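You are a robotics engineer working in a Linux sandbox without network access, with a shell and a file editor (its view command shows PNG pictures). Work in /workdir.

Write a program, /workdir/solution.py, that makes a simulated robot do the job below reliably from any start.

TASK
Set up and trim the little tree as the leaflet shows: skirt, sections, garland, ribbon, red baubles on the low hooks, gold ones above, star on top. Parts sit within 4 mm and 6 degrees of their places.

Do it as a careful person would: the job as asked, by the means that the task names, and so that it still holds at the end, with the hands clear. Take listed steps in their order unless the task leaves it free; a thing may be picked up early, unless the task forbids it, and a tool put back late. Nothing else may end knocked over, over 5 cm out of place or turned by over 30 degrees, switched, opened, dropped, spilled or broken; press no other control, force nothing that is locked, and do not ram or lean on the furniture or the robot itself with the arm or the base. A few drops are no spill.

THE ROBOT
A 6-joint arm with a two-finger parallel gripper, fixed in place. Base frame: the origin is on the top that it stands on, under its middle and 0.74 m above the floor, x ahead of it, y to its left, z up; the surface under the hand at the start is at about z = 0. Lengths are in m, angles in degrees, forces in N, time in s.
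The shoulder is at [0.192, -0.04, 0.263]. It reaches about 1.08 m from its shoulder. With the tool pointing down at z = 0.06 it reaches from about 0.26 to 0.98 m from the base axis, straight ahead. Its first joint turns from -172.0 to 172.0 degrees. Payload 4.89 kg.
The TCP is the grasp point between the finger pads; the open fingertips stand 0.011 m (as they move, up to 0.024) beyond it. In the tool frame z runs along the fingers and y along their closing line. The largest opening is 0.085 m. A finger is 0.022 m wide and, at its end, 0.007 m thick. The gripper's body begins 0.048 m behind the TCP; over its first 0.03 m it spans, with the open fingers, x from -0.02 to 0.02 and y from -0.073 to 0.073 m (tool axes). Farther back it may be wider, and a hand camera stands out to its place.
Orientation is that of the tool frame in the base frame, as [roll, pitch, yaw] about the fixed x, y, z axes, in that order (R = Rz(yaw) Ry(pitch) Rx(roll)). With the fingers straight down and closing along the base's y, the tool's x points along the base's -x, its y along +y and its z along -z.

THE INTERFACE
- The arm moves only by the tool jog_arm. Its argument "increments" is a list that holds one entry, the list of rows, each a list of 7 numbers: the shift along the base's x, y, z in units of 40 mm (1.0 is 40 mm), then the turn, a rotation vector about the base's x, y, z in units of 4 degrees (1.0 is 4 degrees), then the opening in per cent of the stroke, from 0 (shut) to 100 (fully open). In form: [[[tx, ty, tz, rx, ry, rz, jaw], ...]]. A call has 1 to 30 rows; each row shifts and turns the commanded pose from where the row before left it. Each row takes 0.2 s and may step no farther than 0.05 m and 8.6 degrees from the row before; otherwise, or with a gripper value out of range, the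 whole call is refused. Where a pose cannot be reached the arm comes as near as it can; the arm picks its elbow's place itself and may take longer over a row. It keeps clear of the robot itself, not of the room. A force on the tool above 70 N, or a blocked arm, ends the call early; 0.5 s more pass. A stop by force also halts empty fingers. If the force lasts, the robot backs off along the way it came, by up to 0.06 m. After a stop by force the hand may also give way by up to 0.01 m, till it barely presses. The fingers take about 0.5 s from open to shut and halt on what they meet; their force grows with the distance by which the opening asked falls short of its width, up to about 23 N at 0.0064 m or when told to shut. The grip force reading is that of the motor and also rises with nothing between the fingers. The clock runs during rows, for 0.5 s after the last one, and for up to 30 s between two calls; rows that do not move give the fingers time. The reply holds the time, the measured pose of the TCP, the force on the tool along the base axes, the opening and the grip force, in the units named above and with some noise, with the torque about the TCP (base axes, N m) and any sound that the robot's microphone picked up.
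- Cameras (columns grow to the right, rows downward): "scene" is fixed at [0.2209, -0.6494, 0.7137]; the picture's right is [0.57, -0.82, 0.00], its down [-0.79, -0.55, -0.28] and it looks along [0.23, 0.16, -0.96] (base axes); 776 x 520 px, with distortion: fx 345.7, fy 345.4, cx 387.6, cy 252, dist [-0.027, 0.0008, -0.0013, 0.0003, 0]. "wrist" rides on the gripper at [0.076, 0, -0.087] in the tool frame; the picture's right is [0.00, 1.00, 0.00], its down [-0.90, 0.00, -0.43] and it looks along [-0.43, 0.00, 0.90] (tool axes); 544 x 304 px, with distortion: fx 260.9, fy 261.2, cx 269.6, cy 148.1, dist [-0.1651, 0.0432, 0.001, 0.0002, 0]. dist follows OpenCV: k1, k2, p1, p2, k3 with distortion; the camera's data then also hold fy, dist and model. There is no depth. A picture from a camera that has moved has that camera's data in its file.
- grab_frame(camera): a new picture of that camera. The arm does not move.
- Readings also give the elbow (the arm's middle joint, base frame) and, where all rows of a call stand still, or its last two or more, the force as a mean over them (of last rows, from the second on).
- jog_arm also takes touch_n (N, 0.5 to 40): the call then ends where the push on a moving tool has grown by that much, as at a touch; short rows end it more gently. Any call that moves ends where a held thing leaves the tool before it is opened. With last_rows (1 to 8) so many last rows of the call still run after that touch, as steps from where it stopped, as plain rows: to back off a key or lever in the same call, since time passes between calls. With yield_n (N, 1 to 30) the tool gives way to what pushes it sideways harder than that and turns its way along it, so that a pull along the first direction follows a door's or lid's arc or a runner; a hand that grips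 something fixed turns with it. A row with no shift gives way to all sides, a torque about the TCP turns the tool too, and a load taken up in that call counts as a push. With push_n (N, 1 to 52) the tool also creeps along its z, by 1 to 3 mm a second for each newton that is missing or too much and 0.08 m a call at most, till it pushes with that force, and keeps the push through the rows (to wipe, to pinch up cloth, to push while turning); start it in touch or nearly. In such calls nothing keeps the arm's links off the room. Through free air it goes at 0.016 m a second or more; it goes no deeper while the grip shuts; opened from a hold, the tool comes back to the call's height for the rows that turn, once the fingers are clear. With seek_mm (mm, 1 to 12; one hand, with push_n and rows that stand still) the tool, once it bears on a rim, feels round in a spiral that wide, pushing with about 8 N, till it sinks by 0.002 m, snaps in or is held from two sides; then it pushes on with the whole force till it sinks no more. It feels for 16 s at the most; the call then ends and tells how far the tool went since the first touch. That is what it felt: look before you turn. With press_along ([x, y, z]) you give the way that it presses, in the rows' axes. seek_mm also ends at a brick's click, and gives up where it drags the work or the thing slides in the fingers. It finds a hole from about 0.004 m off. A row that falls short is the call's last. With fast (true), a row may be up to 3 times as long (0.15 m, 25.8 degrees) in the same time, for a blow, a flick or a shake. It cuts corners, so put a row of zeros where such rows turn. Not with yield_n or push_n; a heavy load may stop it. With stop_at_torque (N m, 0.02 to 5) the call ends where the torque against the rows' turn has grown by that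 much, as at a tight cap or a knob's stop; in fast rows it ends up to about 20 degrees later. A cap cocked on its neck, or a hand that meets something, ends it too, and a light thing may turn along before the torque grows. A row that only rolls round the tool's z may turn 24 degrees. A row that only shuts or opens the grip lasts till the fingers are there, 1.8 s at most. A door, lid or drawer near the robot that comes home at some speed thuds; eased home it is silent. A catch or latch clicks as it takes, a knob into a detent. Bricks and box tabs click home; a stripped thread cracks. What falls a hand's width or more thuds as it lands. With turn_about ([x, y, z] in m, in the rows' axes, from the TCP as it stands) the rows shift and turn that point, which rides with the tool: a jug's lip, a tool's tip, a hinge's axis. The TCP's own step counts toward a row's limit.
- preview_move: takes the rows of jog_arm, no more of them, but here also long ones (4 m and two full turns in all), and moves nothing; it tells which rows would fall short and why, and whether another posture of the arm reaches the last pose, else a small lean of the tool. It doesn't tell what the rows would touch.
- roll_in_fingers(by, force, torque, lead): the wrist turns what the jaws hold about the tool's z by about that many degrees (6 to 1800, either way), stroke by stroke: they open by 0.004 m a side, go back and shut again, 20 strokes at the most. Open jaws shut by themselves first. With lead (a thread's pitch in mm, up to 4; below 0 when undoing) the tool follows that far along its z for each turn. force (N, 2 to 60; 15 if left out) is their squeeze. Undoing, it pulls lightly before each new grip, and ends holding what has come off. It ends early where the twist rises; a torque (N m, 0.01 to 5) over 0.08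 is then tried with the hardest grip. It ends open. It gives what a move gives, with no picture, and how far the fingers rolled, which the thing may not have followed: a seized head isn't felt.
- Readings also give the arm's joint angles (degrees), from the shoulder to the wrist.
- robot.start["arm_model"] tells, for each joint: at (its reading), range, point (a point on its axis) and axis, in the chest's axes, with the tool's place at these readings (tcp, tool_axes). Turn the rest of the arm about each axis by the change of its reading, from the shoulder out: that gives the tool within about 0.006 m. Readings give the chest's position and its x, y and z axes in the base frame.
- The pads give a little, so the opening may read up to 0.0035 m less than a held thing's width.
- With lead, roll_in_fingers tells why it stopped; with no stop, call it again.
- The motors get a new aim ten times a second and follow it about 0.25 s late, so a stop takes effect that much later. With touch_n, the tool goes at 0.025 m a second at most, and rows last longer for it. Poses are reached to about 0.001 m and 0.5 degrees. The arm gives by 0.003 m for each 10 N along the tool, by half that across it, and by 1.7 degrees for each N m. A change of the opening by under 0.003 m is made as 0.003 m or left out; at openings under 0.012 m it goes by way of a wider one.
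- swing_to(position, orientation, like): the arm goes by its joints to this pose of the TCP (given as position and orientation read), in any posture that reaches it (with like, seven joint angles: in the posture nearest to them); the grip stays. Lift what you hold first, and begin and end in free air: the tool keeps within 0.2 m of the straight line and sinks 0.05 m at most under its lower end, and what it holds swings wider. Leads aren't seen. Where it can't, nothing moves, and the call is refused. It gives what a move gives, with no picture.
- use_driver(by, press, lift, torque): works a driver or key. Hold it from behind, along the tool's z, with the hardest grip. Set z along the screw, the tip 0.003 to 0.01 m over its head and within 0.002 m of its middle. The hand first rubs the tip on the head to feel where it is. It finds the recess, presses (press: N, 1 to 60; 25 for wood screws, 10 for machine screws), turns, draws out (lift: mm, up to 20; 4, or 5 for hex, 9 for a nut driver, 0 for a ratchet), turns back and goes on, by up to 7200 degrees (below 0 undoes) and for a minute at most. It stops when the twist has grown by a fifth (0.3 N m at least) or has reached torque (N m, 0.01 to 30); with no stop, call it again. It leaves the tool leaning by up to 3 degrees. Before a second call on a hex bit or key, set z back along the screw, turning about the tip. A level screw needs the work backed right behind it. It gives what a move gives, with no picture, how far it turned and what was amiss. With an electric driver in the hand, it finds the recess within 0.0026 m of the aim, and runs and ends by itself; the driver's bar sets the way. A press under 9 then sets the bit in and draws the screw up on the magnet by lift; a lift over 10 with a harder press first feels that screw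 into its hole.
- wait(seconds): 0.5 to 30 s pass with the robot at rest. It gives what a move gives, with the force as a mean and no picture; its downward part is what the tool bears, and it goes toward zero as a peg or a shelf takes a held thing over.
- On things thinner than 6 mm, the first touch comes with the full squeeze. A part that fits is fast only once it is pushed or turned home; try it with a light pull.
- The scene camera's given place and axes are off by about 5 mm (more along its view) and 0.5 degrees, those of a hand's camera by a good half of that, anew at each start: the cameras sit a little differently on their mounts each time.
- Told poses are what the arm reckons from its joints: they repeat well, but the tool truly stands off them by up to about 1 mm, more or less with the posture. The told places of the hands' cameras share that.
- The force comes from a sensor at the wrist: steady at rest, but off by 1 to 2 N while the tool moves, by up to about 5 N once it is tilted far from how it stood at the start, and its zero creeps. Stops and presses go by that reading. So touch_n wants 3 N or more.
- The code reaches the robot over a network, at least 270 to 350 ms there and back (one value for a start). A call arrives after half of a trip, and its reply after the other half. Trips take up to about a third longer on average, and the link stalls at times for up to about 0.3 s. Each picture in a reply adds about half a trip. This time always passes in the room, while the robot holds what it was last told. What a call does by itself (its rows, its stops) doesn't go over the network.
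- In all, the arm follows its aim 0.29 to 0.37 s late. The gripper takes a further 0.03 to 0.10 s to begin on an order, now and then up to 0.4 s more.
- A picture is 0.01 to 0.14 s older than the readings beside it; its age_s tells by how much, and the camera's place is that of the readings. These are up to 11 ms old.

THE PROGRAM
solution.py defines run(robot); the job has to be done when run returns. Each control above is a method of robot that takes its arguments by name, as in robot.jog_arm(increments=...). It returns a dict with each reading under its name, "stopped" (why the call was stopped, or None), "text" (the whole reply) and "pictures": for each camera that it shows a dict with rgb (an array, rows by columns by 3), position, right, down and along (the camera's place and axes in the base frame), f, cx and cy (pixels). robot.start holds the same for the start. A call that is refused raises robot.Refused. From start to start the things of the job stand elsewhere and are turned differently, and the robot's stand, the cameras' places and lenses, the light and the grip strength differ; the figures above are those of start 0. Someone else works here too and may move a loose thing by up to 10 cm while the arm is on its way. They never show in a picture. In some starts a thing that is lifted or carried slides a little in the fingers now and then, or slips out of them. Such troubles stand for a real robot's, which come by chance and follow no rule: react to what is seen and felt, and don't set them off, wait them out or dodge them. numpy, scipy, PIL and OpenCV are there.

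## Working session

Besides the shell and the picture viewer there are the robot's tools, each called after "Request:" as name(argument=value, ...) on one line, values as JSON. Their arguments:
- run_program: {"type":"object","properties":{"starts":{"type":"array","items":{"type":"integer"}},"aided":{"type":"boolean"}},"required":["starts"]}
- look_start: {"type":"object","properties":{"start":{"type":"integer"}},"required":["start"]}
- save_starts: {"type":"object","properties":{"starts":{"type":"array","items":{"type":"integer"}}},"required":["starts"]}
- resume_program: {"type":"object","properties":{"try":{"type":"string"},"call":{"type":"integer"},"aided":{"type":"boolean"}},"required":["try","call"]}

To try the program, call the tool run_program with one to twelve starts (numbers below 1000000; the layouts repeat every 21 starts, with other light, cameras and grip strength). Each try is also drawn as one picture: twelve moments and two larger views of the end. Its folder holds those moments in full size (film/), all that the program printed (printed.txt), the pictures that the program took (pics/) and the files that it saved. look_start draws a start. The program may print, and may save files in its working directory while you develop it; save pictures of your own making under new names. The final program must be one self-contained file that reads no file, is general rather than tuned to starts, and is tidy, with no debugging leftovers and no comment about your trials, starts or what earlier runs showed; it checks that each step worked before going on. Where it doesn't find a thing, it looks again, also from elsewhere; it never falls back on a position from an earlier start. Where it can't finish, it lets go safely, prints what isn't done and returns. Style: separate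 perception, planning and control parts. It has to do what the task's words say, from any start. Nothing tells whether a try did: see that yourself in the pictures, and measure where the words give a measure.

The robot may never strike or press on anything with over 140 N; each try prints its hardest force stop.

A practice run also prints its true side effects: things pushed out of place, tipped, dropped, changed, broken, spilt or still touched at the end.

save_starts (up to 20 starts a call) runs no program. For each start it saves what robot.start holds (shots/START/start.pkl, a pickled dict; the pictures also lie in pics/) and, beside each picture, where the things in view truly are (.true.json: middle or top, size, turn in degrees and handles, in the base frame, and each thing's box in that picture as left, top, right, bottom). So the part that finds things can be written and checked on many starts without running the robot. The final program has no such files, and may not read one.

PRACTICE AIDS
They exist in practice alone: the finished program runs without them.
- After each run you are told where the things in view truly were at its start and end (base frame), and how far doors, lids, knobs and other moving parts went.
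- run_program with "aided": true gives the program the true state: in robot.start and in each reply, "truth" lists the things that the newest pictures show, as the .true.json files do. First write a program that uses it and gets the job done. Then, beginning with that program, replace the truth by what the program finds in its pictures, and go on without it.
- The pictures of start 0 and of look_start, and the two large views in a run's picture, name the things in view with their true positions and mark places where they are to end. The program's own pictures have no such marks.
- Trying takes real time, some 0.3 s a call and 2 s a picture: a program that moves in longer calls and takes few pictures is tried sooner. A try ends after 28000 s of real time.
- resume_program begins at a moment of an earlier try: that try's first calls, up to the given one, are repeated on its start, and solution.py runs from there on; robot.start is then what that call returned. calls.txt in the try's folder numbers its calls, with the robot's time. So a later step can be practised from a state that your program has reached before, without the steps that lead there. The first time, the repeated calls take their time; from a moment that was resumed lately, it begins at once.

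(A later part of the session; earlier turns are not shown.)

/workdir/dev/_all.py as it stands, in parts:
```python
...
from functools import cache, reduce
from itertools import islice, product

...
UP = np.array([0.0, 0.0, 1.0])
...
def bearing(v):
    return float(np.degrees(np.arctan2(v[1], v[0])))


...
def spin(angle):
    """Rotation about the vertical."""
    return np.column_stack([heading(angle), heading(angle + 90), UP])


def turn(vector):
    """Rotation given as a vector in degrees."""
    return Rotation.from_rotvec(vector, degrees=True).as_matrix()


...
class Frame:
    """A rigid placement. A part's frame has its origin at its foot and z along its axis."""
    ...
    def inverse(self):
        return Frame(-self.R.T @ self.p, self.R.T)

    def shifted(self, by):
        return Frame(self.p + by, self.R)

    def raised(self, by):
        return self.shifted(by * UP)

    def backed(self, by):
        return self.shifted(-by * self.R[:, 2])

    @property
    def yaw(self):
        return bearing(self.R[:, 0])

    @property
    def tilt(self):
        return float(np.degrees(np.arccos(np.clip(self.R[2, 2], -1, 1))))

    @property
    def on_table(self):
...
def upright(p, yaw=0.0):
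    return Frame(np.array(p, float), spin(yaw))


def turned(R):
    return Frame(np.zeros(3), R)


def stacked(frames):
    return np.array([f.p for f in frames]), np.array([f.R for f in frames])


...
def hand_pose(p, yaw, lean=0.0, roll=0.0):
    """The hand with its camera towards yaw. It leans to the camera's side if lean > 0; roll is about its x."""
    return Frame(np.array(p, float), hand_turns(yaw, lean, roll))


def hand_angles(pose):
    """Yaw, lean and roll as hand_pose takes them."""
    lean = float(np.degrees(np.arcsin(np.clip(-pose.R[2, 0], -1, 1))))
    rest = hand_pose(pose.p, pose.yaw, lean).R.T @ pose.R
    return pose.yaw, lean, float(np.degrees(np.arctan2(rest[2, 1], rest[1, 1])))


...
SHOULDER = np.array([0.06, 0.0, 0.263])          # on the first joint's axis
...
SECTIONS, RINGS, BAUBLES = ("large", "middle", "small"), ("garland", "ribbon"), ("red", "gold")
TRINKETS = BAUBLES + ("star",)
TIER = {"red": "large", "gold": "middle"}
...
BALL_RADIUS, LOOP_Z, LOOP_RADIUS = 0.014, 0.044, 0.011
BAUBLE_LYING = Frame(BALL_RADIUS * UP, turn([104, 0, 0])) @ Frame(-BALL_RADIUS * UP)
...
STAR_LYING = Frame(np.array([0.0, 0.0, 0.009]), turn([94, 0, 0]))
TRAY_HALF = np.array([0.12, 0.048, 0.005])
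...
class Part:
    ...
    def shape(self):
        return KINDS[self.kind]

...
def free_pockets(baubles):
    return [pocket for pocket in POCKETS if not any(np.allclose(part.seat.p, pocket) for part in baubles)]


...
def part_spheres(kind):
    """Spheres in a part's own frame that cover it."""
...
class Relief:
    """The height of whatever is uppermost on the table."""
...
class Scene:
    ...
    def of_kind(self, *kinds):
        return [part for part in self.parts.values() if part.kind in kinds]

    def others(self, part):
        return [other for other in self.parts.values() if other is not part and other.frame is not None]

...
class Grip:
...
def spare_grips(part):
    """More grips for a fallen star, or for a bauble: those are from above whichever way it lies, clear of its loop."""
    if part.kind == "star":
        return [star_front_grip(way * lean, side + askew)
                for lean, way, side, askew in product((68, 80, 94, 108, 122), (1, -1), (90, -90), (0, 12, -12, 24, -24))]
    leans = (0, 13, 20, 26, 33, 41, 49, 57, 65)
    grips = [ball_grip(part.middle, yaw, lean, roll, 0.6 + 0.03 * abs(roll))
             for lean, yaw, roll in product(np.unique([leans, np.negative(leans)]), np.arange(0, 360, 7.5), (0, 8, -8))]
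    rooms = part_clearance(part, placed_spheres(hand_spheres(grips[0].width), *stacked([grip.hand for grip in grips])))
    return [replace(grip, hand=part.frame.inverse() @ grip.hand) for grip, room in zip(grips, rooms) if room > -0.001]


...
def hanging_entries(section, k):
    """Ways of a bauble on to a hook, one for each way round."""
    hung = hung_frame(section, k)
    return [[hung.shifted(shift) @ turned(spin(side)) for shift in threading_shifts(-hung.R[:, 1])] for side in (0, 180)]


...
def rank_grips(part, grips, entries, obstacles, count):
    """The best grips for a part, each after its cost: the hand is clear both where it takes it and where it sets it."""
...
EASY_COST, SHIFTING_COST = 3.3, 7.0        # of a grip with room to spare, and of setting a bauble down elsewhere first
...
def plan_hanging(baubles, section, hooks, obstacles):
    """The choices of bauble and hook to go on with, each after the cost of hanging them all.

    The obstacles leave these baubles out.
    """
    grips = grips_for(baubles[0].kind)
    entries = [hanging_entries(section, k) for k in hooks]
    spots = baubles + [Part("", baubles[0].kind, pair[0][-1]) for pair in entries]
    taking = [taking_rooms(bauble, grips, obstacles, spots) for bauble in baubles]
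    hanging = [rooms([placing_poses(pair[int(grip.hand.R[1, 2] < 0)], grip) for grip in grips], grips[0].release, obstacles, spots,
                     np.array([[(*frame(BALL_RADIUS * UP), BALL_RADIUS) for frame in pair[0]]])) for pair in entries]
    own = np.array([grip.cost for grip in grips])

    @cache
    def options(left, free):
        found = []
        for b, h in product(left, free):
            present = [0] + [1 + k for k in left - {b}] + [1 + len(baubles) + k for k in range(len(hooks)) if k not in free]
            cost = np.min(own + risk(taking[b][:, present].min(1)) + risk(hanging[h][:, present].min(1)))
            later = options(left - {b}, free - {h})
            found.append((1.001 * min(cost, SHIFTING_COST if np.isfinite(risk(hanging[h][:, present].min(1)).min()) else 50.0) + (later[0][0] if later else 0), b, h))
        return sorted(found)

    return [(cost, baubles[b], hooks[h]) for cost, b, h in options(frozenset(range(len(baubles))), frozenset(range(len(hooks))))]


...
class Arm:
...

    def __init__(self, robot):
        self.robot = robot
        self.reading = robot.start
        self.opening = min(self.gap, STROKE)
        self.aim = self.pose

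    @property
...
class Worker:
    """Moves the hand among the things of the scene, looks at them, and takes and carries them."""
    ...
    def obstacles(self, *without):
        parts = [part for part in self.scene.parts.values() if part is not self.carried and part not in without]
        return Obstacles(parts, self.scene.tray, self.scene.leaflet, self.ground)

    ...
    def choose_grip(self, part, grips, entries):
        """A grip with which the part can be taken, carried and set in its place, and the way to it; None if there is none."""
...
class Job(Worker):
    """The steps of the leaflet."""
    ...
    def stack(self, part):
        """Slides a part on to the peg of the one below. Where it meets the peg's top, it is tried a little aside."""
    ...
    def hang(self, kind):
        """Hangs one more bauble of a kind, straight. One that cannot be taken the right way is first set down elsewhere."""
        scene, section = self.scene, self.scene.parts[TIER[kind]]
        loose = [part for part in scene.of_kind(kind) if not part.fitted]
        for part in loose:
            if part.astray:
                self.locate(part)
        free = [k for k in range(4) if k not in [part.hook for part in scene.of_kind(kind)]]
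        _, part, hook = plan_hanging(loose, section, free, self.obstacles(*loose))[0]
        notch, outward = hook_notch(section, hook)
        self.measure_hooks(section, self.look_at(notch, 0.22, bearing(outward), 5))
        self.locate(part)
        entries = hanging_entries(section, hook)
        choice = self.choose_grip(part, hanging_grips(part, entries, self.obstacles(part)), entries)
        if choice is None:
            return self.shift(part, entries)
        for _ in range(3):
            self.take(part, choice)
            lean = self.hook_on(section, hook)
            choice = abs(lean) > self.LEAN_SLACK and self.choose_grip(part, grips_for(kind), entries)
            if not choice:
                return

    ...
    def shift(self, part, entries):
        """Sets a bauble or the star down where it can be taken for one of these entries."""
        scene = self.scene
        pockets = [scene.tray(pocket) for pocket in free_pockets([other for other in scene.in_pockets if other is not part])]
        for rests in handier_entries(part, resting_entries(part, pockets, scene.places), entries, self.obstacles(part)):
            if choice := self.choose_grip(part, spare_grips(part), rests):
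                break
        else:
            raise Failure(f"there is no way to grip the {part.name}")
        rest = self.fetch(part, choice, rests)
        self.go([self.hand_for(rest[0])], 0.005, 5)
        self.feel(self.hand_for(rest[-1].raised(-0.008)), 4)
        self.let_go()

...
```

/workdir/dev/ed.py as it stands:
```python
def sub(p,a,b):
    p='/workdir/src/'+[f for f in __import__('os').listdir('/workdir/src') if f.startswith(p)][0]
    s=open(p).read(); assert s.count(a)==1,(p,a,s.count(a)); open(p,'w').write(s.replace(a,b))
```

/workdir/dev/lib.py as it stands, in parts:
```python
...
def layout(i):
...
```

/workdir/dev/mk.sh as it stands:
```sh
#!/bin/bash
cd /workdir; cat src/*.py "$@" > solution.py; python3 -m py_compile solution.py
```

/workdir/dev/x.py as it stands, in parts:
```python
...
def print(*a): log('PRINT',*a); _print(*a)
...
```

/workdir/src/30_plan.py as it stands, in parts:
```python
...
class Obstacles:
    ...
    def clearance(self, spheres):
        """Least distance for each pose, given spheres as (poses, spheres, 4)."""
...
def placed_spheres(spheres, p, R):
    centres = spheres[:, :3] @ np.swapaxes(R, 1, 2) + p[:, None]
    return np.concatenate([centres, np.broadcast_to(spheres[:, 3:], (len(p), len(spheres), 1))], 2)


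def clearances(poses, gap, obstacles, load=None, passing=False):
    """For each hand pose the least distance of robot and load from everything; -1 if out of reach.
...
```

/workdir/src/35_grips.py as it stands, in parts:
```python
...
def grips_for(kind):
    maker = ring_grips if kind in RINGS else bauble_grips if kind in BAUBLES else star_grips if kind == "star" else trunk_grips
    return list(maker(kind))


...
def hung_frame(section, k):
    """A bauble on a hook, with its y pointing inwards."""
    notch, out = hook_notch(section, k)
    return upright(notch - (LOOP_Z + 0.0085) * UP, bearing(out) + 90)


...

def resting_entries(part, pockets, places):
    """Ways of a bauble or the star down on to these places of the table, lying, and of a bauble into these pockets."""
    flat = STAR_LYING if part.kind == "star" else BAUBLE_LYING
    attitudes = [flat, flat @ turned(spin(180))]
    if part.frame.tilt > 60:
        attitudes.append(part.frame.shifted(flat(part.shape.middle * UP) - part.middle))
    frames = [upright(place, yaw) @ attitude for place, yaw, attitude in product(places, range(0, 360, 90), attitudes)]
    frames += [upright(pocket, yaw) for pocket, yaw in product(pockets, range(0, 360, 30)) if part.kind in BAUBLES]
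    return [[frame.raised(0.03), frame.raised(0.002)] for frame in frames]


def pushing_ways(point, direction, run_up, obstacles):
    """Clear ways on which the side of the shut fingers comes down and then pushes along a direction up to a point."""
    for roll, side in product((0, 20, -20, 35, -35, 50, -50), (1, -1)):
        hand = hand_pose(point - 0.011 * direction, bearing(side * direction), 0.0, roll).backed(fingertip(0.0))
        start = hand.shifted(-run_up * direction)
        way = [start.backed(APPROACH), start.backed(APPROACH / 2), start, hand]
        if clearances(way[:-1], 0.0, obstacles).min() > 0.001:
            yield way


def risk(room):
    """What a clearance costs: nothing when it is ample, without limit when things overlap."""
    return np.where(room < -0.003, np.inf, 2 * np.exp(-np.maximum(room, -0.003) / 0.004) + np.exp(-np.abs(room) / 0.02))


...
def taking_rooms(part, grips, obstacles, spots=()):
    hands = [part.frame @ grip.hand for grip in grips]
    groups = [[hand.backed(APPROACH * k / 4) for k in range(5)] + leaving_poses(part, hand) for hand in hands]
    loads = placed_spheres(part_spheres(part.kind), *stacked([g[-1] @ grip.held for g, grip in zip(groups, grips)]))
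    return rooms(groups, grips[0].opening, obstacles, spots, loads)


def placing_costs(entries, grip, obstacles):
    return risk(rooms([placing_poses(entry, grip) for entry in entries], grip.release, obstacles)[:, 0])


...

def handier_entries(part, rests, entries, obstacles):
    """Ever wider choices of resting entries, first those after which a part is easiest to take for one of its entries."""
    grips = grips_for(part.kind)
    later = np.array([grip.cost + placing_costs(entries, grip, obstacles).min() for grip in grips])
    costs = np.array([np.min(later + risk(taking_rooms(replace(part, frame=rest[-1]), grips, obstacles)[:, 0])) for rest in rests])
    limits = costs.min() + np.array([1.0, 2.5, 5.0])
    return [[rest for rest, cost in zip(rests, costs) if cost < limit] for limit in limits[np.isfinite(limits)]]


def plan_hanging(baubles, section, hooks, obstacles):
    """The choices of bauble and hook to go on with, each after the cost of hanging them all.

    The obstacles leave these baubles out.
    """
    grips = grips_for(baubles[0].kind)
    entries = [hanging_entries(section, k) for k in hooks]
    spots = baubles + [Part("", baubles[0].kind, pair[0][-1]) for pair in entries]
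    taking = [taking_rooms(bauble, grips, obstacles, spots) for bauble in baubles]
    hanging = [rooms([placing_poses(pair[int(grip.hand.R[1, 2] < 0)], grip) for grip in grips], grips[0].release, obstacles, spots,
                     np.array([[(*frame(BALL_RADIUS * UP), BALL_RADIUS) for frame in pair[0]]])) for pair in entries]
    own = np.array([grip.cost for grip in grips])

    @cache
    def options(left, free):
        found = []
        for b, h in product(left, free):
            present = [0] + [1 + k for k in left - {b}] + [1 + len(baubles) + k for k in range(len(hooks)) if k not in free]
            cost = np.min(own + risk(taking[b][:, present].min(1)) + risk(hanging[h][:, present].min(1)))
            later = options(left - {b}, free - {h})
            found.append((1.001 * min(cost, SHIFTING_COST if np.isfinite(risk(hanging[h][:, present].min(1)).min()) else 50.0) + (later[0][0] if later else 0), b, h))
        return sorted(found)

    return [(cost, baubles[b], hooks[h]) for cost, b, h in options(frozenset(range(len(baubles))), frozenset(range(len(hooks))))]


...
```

```bash
cd /workdir; python3 - <<'E'
exec(open('/workdir/dev/ed.py').read())
s=open('src/35_grips.py').read()
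a=s.index('def resting_entries'); b=s.index('def pushing_ways')
s=s[:a]+'''def resting_frames(kind, pockets, places):
    """A bauble or the star lying flat on these places of the table, and a bauble upright in these pockets."""
    flat = STAR_LYING if kind == "star" else BAUBLE_LYING
    frames = [upright(place, yaw) @ flat @ turned(spin(side)) for place, yaw, side in product(places, range(0, 360, 90), (0, 180))]
    return frames + [upright(pocket, yaw) for pocket, yaw in product(pockets, range(0, 360, 30)) if kind in BAUBLES]


def staging_frames(bauble, places):
    """A bauble, tilted as it is now, on these places of the table with its loop pointing away from the robot."""
    lying = bauble.frame.shifted(BALL_RADIUS * UP - bauble.middle)
    return [upright(place, bearing(place - SHOULDER) - bearing(lying.R[:, 2]) + aside) @ lying
            for place, aside in product(places, (0, 45, -45))]


'''+s[b:]
a=s.index('def handier_entries'); b=s.index('def plan_hanging')
s=s[:a]+'''def resting_entries(part, pockets, places, entries, obstacles):
    """Ever wider choices of ways to set a bauble or the star down.

    First come those after which it is easiest to take for one of its entries; the last only bring it into the open.
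    """
    grips, frames = grips_for(part.kind), resting_frames(part.kind, pockets, places)
    later = np.array([grip.cost + placing_costs(entries, grip, obstacles).min() for grip in grips])
    costs = np.array([np.min(later + risk(taking_rooms(replace(part, frame=frame), grips, obstacles)[:, 0])) for frame in frames])
    choices = [list(compress(frames, costs < costs.min() + slack)) for slack in (1.0, 2.5, 5.0)]
    if part.kind in BAUBLES:
        choices.append(staging_frames(part, places))
    return [[[frame.raised(0.03), frame.raised(0.002)] for frame in choice] for choice in choices if choice]


'''+s[b:]
open('src/35_grips.py','w').write(s)
sub('00','from itertools import islice, product','from itertools import compress, islice, product')
sub('55','handier_entries(part, resting_entries(part, pockets, scene.places), entries, self.obstacles(part))','resting_entries(part, pockets, scene.places, entries, self.obstacles(part))')
E
cat > dev/mock.py <<'E'
"""kinematic mock: can fallen trinkets be recovered?  usage: mock.py kind seed n"""
exec(open('/workdir/dev/lib.py').read())
import sys,time
class FakeRobot:
    start=dict(position=[0.3,-0.3,0.4],orientation=[180,0,90],finger_gap=0.0,wrist_force=[0,0,0])
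class FakeArm(Arm):
    def __init__(s): s._pose=hand_pose([0.35,-0.25,0.3],0); s.aim=s._pose; s.opening=0; s._gap=0
    pose=property(lambda s:s._pose); gap=property(lambda s:s._gap)
    def can_follow(s,*a): return True
    def jog(s,poses,**o): s._pose=s.aim=poses[-1]; return True
    def follow(s,way,*a): return s.jog(way)
    def grip(s,o): s.opening=o; s._gap=o
    def rest(s): pass
class Mock(Job):
    def __init__(s):
        Worker.__init__(s,FakeRobot); s.arm=FakeArm(); s.notes=[]
    def check_hold(s): pass
    def gauge(s): pass
    def locate(s,p): p.astray=False
    def look_at(s,*a): return None
    def measure_hooks(s,*a): pass
    def check_place(s,p,v=None): p.fitted=True
    def close_on(s,part,grip): s.arm.jog([part.frame@grip.hand]); s.arm._gap=grip.width; return 0.0
    def feel(s,pose,*a): s.arm.jog([pose]); return 0.012*(s.carried is not None and s.carried.kind=='star' and pose.p[2]>0.2)
    def shift(s,part,entries):
        Job.shift(s,part,entries); part.frame=part.frame.raised(0.008); s.notes.append('shift(%.0f)'%part.frame.tilt)
measure_lean=lambda *a:0.0
YAWS={0:50,4:70,6:10,7:0,9:10,13:20,14:10,19:20}
def setup(i,kind,rng):
    P,tray=layout(i); j=Mock(); sc=j.scene; sc.tray=tray; sc.leaflet=upright([0.11,-0.8,0],0.0)
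    tree=upright(P['stand'].frame.p*[1,1,0],YAWS.get(i,rng.choice([0,20,40,60])))
    for n,p in sc.parts.items():
        p.frame=P[n].frame
        if p.kind not in TRINKETS:
            if n!='stand': sc.places.append(p.frame.p*[1,1,0]); p.frame=tree.raised(p.shape.seat)
            p.fitted=True
    done={'red':[],'gold':['red'],'star':['red','gold']}[kind]
    for p in sc.of_kind(*done): k=int(p.name[-1])-1; p.frame=hung_frame(sc.parts[TIER[p.kind]],k); p.fitted=True; p.hook=k; p.seat=None
    group=sc.of_kind(kind); order=rng.permutation(len(group)); hooks=rng.permutation(4)
    for a,k in zip(order[1:1+rng.integers(len(group))],hooks):
        p=group[a]; p.frame=hung_frame(sc.parts[TIER[kind]],k); p.fitted=True; p.hook=int(k); p.seat=None
    part=group[order[0]]; home=part.frame.p; part.seat=None; ob=j.obstacles(part); rel=Relief(sc.others(part),tray)
    while True:
        c=(home+rng.uniform(0,0.5)*(tree.p-home)+rng.normal(size=3)*0.06)*[1,1,0]
        if kind=='star': f=upright(c,rng.uniform(0,360))@STAR_LYING
        else:
            roll=rng.choice([0,0,rng.uniform(0,180)]); tilt=95+13*abs(np.cos(np.radians(roll)))
            f=upright(c+BALL_RADIUS*UP,rng.uniform(0,360))@turned(turn([tilt,0,0])@spin(roll))@Frame(-BALL_RADIUS*UP)
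        S=placed_spheres(part_spheres(kind),*stacked([f]))
        on=np.all(np.abs(tray.inverse()(S[0,:,:3]))[:,:2]<TRAY_HALF[:2],1)
        if on.mean()>0.6: f=f.raised(0.01)
        S=placed_spheres(part_spheres(kind),*stacked([f.raised(0.006)]))
        if ob.clearance(S)[0]>-0.001 and not (np.abs(c[:2]-[0.013,-0.04])<[0.14,0.177]).all(): break
    part.frame=f; part.astray=True
    return j,part
if __name__=='__main__':
  kind,seed,n=sys.argv[1],int(sys.argv[2]),int(sys.argv[3]); res=Counter()
  for k in range(seed,seed+n):
    rng=np.random.default_rng(k); i=int(rng.integers(20)); j,part=setup(i,kind,rng); f0=part.frame; t=time.time(); fails=0
    for _ in range(9):
        if part.fitted or fails>2: break
        try: j.stack(part) if kind=='star' else j.hang(kind)
        except Failure as e: j.notes.append(str(e)[9:30]); j.carried=None; fails+=1
    res[part.fitted]+=1
    if j.notes or not part.fitted: print(k,'L',i,'OK' if part.fitted else 'FAIL',np.round(f0(0.014*UP),3),'r%.3f'%np.linalg.norm((f0(0.014*UP)-j.tree.p)[:2]),'ax%.0f t%.0f'%(bearing(f0.R[:,2]),f0.tilt),j.notes,'%.0fs'%(time.time()-t),flush=True)
  print(res)
E
export OMP_NUM_THREADS=1 OPENBLAS_NUM_THREADS=1; (timeout 550 python3 dev/mock.py star 0 50 > /tmp/a1.txt 2>&1 & timeout 550 python3 dev/mock.py red 0 50 > /tmp/a2.txt 2>&1; wait); cut -c1-170 /tmp/a1.txt /tmp/a2.txt
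```

```text
0 L 17 OK [ 0.131 -0.28   0.008] r0.337 ax105 t94 ['shift(94)'] 3s
4 L 14 FAIL [ 0.165 -0.209  0.008] r0.330 ax-116 t94 ['no way to grip the st', 'no way to grip the st', 'no way to grip the st'] 3s
6 L 8 OK [ 0.226 -0.286  0.018] r0.232 ax155 t94 ['shift(94)'] 2s
7 L 18 OK [ 0.133 -0.266  0.018] r0.305 ax-165 t94 ['shift(94)'] 2s
9 L 8 OK [ 0.298 -0.361  0.008] r0.144 ax-119 t94 ['shift(94)'] 2s
10 L 15 OK [ 0.191 -0.203  0.018] r0.332 ax-147 t94 ['shift(94)'] 2s
14 L 3 OK [ 0.193 -0.273  0.018] r0.290 ax168 t94 ['shift(94)'] 2s
15 L 18 OK [ 0.206 -0.328  0.008] r0.210 ax110 t94 ['shift(94)'] 2s
17 L 14 OK [ 0.124 -0.265  0.008] r0.299 ax175 t94 ['shift(94)'] 2s
18 L 17 OK [ 0.328 -0.188  0.008] r0.328 ax118 t94 ['shift(94)'] 2s
22 L 15 FAIL [ 0.335 -0.382  0.008] r0.106 ax-149 t94 ['no way to grip the st', 'no way to grip the st', 'no way to grip the st'] 4s
23 L 0 FAIL [ 0.212 -0.408  0.018] r0.180 ax-12 t94 ['no way to grip the st', 'no way to grip the st', 'no way to grip the st'] 4s
24 L 7 OK [ 0.2   -0.25   0.018] r0.292 ax-155 t94 ['shift(94)'] 2s
25 L 10 OK [ 0.22  -0.178  0.018] r0.346 ax-167 t94 ['shift(94)'] 2s
26 L 17 OK [ 0.359 -0.373  0.008] r0.141 ax-29 t94 ['shift(94)'] 2s
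28 L 13 OK [ 0.245 -0.124  0.018] r0.374 ax-108 t94 ['shift(94)'] 2s
29 L 18 OK [ 0.127 -0.403  0.018] r0.228 ax131 t94 ['shift(94)'] 2s
30 L 2 OK [ 0.242 -0.231  0.018] r0.268 ax178 t94 ['shift(94)'] 2s
33 L 17 FAIL [ 0.13  -0.206  0.008] r0.393 ax106 t94 ['no way to grip the st', 'no way to grip the st', 'no way to grip the st'] 4s
35 L 2 OK [ 0.33  -0.346  0.008] r0.144 ax-123 t94 ['shift(94)'] 2s
37 L 3 OK [ 0.284 -0.305  0.008] r0.245 ax-67 t94 ['shift(94)'] 2s
39 L 19 OK [ 0.285 -0.312  0.008] r0.157 ax-14 t94 ['shift(94)'] 2s
41 L 13 OK [ 0.173 -0.253  0.018] r0.265 ax32 t94 ['shift(94)'] 2s
42 L 1 OK [ 0.134 -0.345  0.008] r0.236 ax-167 t94 ['shift(94)'] 2s
45 L 18 OK [ 0.158 -0.298  0.018] r0.264 ax171 t94 ['shift(94)'] 2s
47 L 1 FAIL [ 0.147 -0.213  0.008] r0.329 ax-141 t94 ['no way to grip the st', 'no way to grip the st', 'no way to grip the st'] 4s
Counter({True: 45, False: 5})
1 L 9 OK [ 0.183 -0.244  0.024] r0.270 ax104 t108 ['shift(108)'] 25s
2 L 16 OK [ 0.346 -0.288  0.014] r0.187 ax124 t108 ['shift(108)'] 54s
4 L 14 FAIL [ 0.16  -0.36   0.014] r0.202 ax98 t108 ['no way to grip the re', 'no way to grip the re', 'no way to grip the re'] 40s
5 L 13 OK [ 0.201 -0.352  0.024] r0.165 ax145 t108 ['shift(108)'] 24s
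```

```bash
cd /workdir; python3 - <<'E'
exec(open('/workdir/dev/ed.py').read())
sub('35','''    costs = np.array([np.min(later + risk(taking_rooms(replace(part, frame=frame), grips, obstacles)[:, 0])) for frame in frames])
    choices = [list(compress(frames, costs < costs.min() + slack)) for slack in (1.0, 2.5, 5.0)]
''','''    grips, later = list(compress(grips, later <= later.min() + 3.0)), later[later <= later.min() + 3.0]
    costs = np.array([np.min(later + risk(taking_rooms(replace(part, frame=frame), grips, obstacles)[:, 0])) for frame in frames])
    choices = [list(compress(frames, costs < costs.min() + slack)) for slack in (1.0, 4.0)]
''')
E
cat > /tmp/t9.py <<'E'
__name__='x'
exec(open('/workdir/dev/mock.py').read())
k=int(sys.argv[2]); kind=sys.argv[1]; rng=np.random.default_rng(k); i=int(rng.integers(20)); j,s=setup(i,kind,rng)
ob=j.obstacles(s); print(j.scene.tray.inverse()(s.middle), j.scene.tray.yaw)
t=time.time(); G=spare_grips(s); R=taking_rooms(s,G,ob)[:,0]; print(len(G),time.time()-t)
for k in np.argsort(-R)[:8]: print(np.round(hand_angles(s.frame@G[k].hand)),round(1000*R[k],1), np.round(1000*clearances([s.frame@G[k].hand],0.0345,ob),1))
free=[h for h in range(4) if h not in [p.hook for p in j.scene.of_kind(kind)]]
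for h in free:
  ent=hanging_entries(j.scene.parts[TIER[kind]],h); t=time.time()
  for rests in resting_entries(s,[j.scene.tray(p) for p in free_pockets(j.scene.in_pockets)],j.scene.places,ent,ob):
    rk=rank_grips(s,G,rests,ob,10); print(h,len(rests),round(time.time()-t),[(round(c,1),np.round(hand_angles(s.frame@g.hand))) for c,g in rk[:3]], j.choose_grip(s,G,rests) is not None)
E
python3 /tmp/t9.py red 4
```

```text
[-0.0556  0.0791  0.014 ] 88.0
2200 1.26308274269104
[22.  0.  0.] 10.0 [10.]
[15.  0.  0.] 10.0 [10.]
[7. 0. 0.] 10.0 [10.]
[-0.  0.  0.] 10.0 [10.]
[30.  0.  0.] 10.0 [10.]
[-30.   0.   0.] 10.0 [10.]
[-173.   -0.    0.] 10.0 [10.]
[172.  -0.  -0.] 10.0 [10.]
0 18 7 [] False
0 44 16 [(np.float64(2.1), array([7., 0., 0.])), (np.float64(2.1), array([-173.,   -0.,    0.])), (np.float64(2.1), array([-30.,   0.,   0.]))] True
0 18 24 [(np.float64(2.0), array([22.,  0.,  0.])), (np.float64(2.0), array([30.,  0.,  0.])), (np.float64(2.0), array([-30.,   0.,   0.]))] True
2 14 5 [] False
2 22 14 [] False
2 18 22 [(np.float64(2.0), array([22.,  0.,  0.])), (np.float64(2.0), array([30.,  0.,  0.])), (np.float64(2.0), array([-30.,   0.,   0.]))] True
3 18 6 [] False
3 24 15 [] False
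3 18 23 [(np.float64(2.0), array([22.,  0.,  0.])), (np.float64(2.0), array([30.,  0.,  0.])), (np.float64(2.0), array([-30.,   0.,   0.]))] True
```

```bash
cd /workdir; sed -i 's/str(e)\[9:30\]/str(e)[9:]/; s/j.notes,/part.name,j.notes,/' dev/mock.py; export OMP_NUM_THREADS=1 OPENBLAS_NUM_THREADS=1; (timeout 570 python3 dev/mock.py red 4 50 > /tmp/a1.txt 2>&1 & timeout 570 python3 dev/mock.py gold 0 50 > /tmp/a2.txt 2>&1; wait); cut -c1-210 /tmp/a1.txt /tmp/a2.txt
```

```text
4 L 14 FAIL [ 0.16  -0.36   0.014] r0.202 ax98 t108 red bauble 3 ['no way to grip the red bauble 1', 'no way to grip the red bauble 1', 'no way to grip the red bauble 1'] 24s
5 L 13 OK [ 0.201 -0.352  0.024] r0.165 ax145 t108 red bauble 3 ['shift(108)'] 16s
6 L 8 FAIL [ 0.299 -0.331  0.014] r0.174 ax-144 t108 red bauble 3 ['shift(108)', 'shift(108)', 'shift(108)', 'shift(108)', 'shift(108)', 'shift(108)'] 264s
8 L 14 OK [ 0.258 -0.325  0.024] r0.193 ax76 t108 red bauble 1 ['shift(0)'] 12s
10 L 15 OK [ 0.225 -0.279  0.024] r0.251 ax178 t108 red bauble 4 ['shift(104)'] 17s
11 L 2 FAIL [ 0.216 -0.454  0.014] r0.104 ax78 t108 red bauble 2 ['no way to grip the red bauble 2', 'no way to grip the red bauble 2', 'no way to grip the red bauble 2'] 33s
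1 L 9 OK [ 0.147 -0.248  0.024] r0.283 ax104 t108 gold bauble 4 ['shift(108)'] 12s
4 L 14 OK [ 0.253 -0.326  0.024] r0.193 ax-116 t100 gold bauble 3 ['shift(0)', 'shift(100)', 'shift(0)'] 59s
5 L 13 OK [ 0.166 -0.34   0.024] r0.194 ax145 t108 gold bauble 3 ['shift(108)'] 32s
```

```bash
cd /workdir; cat > /tmp/t9.py <<'E'
__name__='x'
exec(open('/workdir/dev/mock.py').read())
k=int(sys.argv[2]); kind=sys.argv[1]; rng=np.random.default_rng(k); i=int(rng.integers(20)); j,s=setup(i,kind,rng)
ob=j.obstacles(s); print(j.tree.p,j.tree.yaw,[ (p.name,p.hook,p.seat is not None) for p in j.scene.of_kind(kind)])
free=[h for h in range(4) if h not in [p.hook for p in j.scene.of_kind(kind)]]
for h in free:
  ent=hanging_entries(j.scene.parts[TIER[kind]],h); grips=grips_for(kind)
  later = np.array([grip.cost + placing_costs(ent, grip, ob).min() for grip in grips])
  print(h,[(round(later[k],1),tuple(np.round(hand_angles(grips[k].hand)[:2]).astype(int).tolist())) for k in np.argsort(later)[:12]])
  for rests in resting_entries(s,[j.scene.tray(p) for p in free_pockets(j.scene.in_pockets)],j.scene.places,ent,ob):
    print('  ',len(rests),Counter(round(r[-1].tilt) for r in rests))
E
python3 /tmp/t9.py red 6
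```

```text
[ 0.303 -0.505  0.   ] 40.0 [('red bauble 1', None, True), ('red bauble 2', None, True), ('red bauble 3', None, False), ('red bauble 4', None, True)]
0 [(np.float64(0.6), (-90, 49)), (np.float64(0.6), (90, 49)), (np.float64(0.6), (-90, 41)), (np.float64(0.6), (90, 41)), (np.float64(0.7), (90, 33)), (np.float64(0.7), (-90, 33)), (np.float64(0.9), (90, -57)), (np.float64(0.9), (-90, -57)), (np.float64(0.9), (-90, -49)), (np.float64(0.9), (90, -49)), (np.float64(0.9), (105, 49)), (np.float64(0.9), (75, 49))]
   18 Counter({104: 14, 0: 4})
   30 Counter({104: 18, 0: 12})
   18 Counter({108: 18})
1 [(np.float64(2.1), (90, 26)), (np.float64(2.1), (-90, 26)), (np.float64(2.2), (90, -26)), (np.float64(2.2), (-90, -26)), (np.float64(2.5), (-105, -26)), (np.float64(2.5), (75, -26)), (np.float64(2.8), (75, 26)), (np.float64(2.8), (-105, 26)), (np.float64(3.1), (60, 33)), (np.float64(3.1), (-120, 33)), (np.float64(inf), (45, 26)), (np.float64(inf), (-135, 26))]
   4 Counter({0: 4})
   8 Counter({0: 8})
   18 Counter({108: 18})
2 [(np.float64(2.2), (135, -57)), (np.float64(2.2), (-45, -57)), (np.float64(2.5), (105, -26)), (np.float64(2.5), (-75, -26)), (np.float64(2.5), (75, -26)), (np.float64(2.5), (-105, -26)), (np.float64(2.8), (-105, 26)), (np.float64(2.8), (75, 26)), (np.float64(2.8), (-75, 26)), (np.float64(2.8), (105, 26)), (np.float64(2.8), (-90, 26)), (np.float64(2.8), (90, 26))]
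   8 Counter({0: 8})
   12 Counter({0: 12})
   18 Counter({108: 18})
3 [(np.float64(0.7), (90, 33)), (np.float64(0.7), (-90, 33)), (np.float64(1.3), (105, 33)), (np.float64(1.3), (-75, 33)), (np.float64(1.8), (75, -41)), (np.float64(1.8), (-105, -41)), (np.float64(2.1), (90, 26)), (np.float64(2.1), (-90, 26)), (np.float64(2.2), (-90, -26)), (np.float64(2.2), (90, -26)), (np.float64(2.2), (-45, -57)), (np.float64(2.2), (135, -57))]
   2 Counter({0: 2})
   22 Counter({0: 12, 104: 10})
   18 Counter({108: 18})
```

```bash
cd /workdir; python3 - <<'E'
exec(open('/workdir/dev/ed.py').read())
sub('35','''    own = np.array([grip.cost for grip in grips])
''','''    own = np.array([grip.cost for grip in grips])
    suits_lying = np.array([abs(hand_angles(grip.hand)[1]) > 40 for grip in grips])
''')
sub('35','''            cost = np.min(own + risk(taking[b][:, present].min(1)) + risk(hanging[h][:, present].min(1)))
            later = options(left - {b}, free - {h})
            found.append((1.001 * min(cost, SHIFTING_COST if np.isfinite(risk(hanging[h][:, present].min(1)).min()) else 50.0) + (later[0][0] if later else 0), b, h))
''','''            placing = own + risk(hanging[h][:, present].min(1))
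            at_once = np.min(placing + risk(taking[b][:, present].min(1)))
            by_shifting = SHIFTING_COST + min(placing[suits_lying].min(), placing.min() + 4.0, 50.0)
            later = options(left - {b}, free - {h})
            found.append((min(at_once, by_shifting) + (0.99 * later[0][0] if later else 0), b, h))
''')
sub('35','''    leans = (0, 13, 20, 26, 33, 41, 49, 57, 65)''','''    leans = (0, 13, 20, 26, 33, 41, 49, 57, 65, 72)''')
sub('55','''        _, part, hook = plan_hanging(loose, section, free, self.obstacles(*loose))[0]
''','''        _, part, hook = min(plan_hanging(loose, section, free, self.obstacles(*loose)),
                            key=lambda option: option[0] + 1.5 * self.tried[option[1:]])
        self.tried[part, hook] += 1
''')
sub('55','''    @property
    def tree(self):''','''    def __init__(self, robot):
        super().__init__(robot)
        self.tried = Counter()     # how often each pair of bauble and hook has been taken up

    @property
    def tree(self):''')
E
sed -i 's/Worker.__init__(s,FakeRobot)/Job.__init__(s,FakeRobot)/' dev/mock.py; export OMP_NUM_THREADS=1 OPENBLAS_NUM_THREADS=1; (timeout 570 python3 dev/mock.py red 4 50 > /tmp/a1.txt 2>&1 & timeout 570 python3 dev/mock.py gold 6 50 > /tmp/a2.txt 2>&1; wait); cut -c1-210 /tmp/a1.txt /tmp/a2.txt
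```

```text
4 L 14 OK [ 0.16  -0.36   0.014] r0.202 ax98 t108 red bauble 3 ['no way to grip the red bauble 1', 'shift(104)', 'no way to grip the red bauble 1'] 49s
5 L 13 OK [ 0.201 -0.352  0.024] r0.165 ax145 t108 red bauble 3 ['shift(108)'] 21s
6 L 8 OK [ 0.299 -0.331  0.014] r0.174 ax-144 t108 red bauble 3 ['shift(104)'] 33s
10 L 15 OK [ 0.225 -0.279  0.024] r0.251 ax178 t108 red bauble 4 ['shift(104)'] 20s
11 L 2 FAIL [ 0.216 -0.454  0.014] r0.104 ax78 t108 red bauble 2 ['no way to grip the red bauble 2', 'no way to grip the red bauble 2', 'no way to grip the red bauble 2'] 37s
13 L 17 OK [ 0.29  -0.419  0.014] r0.127 ax-48 t99 red bauble 1 ['shift(99)'] 19s
14 L 3 OK [ 0.26  -0.132  0.014] r0.419 ax144 t108 red bauble 3 ['shift(108)'] 31s
15 L 18 OK [ 0.3   -0.336  0.014] r0.160 ax-102 t108 red bauble 3 ['shift(104)'] 28s
6 L 8 OK [ 0.271 -0.319  0.014] r0.189 ax-144 t108 gold bauble 3 ['shift(104)'] 49s
10 L 15 OK [ 0.238 -0.192  0.024] r0.319 ax-153 t108 gold bauble 4 ['shift(104)'] 16s
11 L 2 FAIL [ 0.27  -0.411  0.014] r0.089 ax94 t100 gold bauble 2 ['no way to grip the gold bauble 2', 'no way to grip the gold bauble 2', 'no way to grip the gold bauble 2'] 54s
12 L 12 OK [ 0.18  -0.45   0.014] r0.145 ax-165 t105 gold bauble 2 ['shift(105)'] 49s
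13 L 17 OK [ 0.263 -0.423  0.024] r0.144 ax-48 t99 gold bauble 1 ['shift(104)'] 19s
14 L 3 OK [ 0.217 -0.143  0.014] r0.412 ax144 t108 gold bauble 3 ['shift(104)'] 26s
15 L 18 OK [ 0.155 -0.31   0.024] r0.257 ax-169 t108 gold bauble 3 ['shift(104)'] 49s
16 L 10 OK [ 0.236 -0.378  0.024] r0.148 ax159 t108 gold bauble 1 ['shift(104)'] 24s
17 L 14 OK [ 0.258 -0.346  0.024] r0.172 ax73 t108 gold bauble 2 ['shift(0)'] 36s
18 L 17 OK [ 0.235 -0.422  0.024] r0.167 ax23 t107 gold bauble 1 ['shift(104)'] 43s
19 L 11 OK [ 0.291 -0.448  0.014] r0.101 ax67 t108 gold bauble 3 ['shift(104)'] 30s
20 L 17 OK [ 0.165 -0.498  0.014] r0.211 ax7 t108 gold bauble 1 ['shift(104)'] 31s
```

```bash
cd /workdir; dev/mk.sh dev/x.py; cp -r src /tmp/src_033
```

```text
(no output)
```

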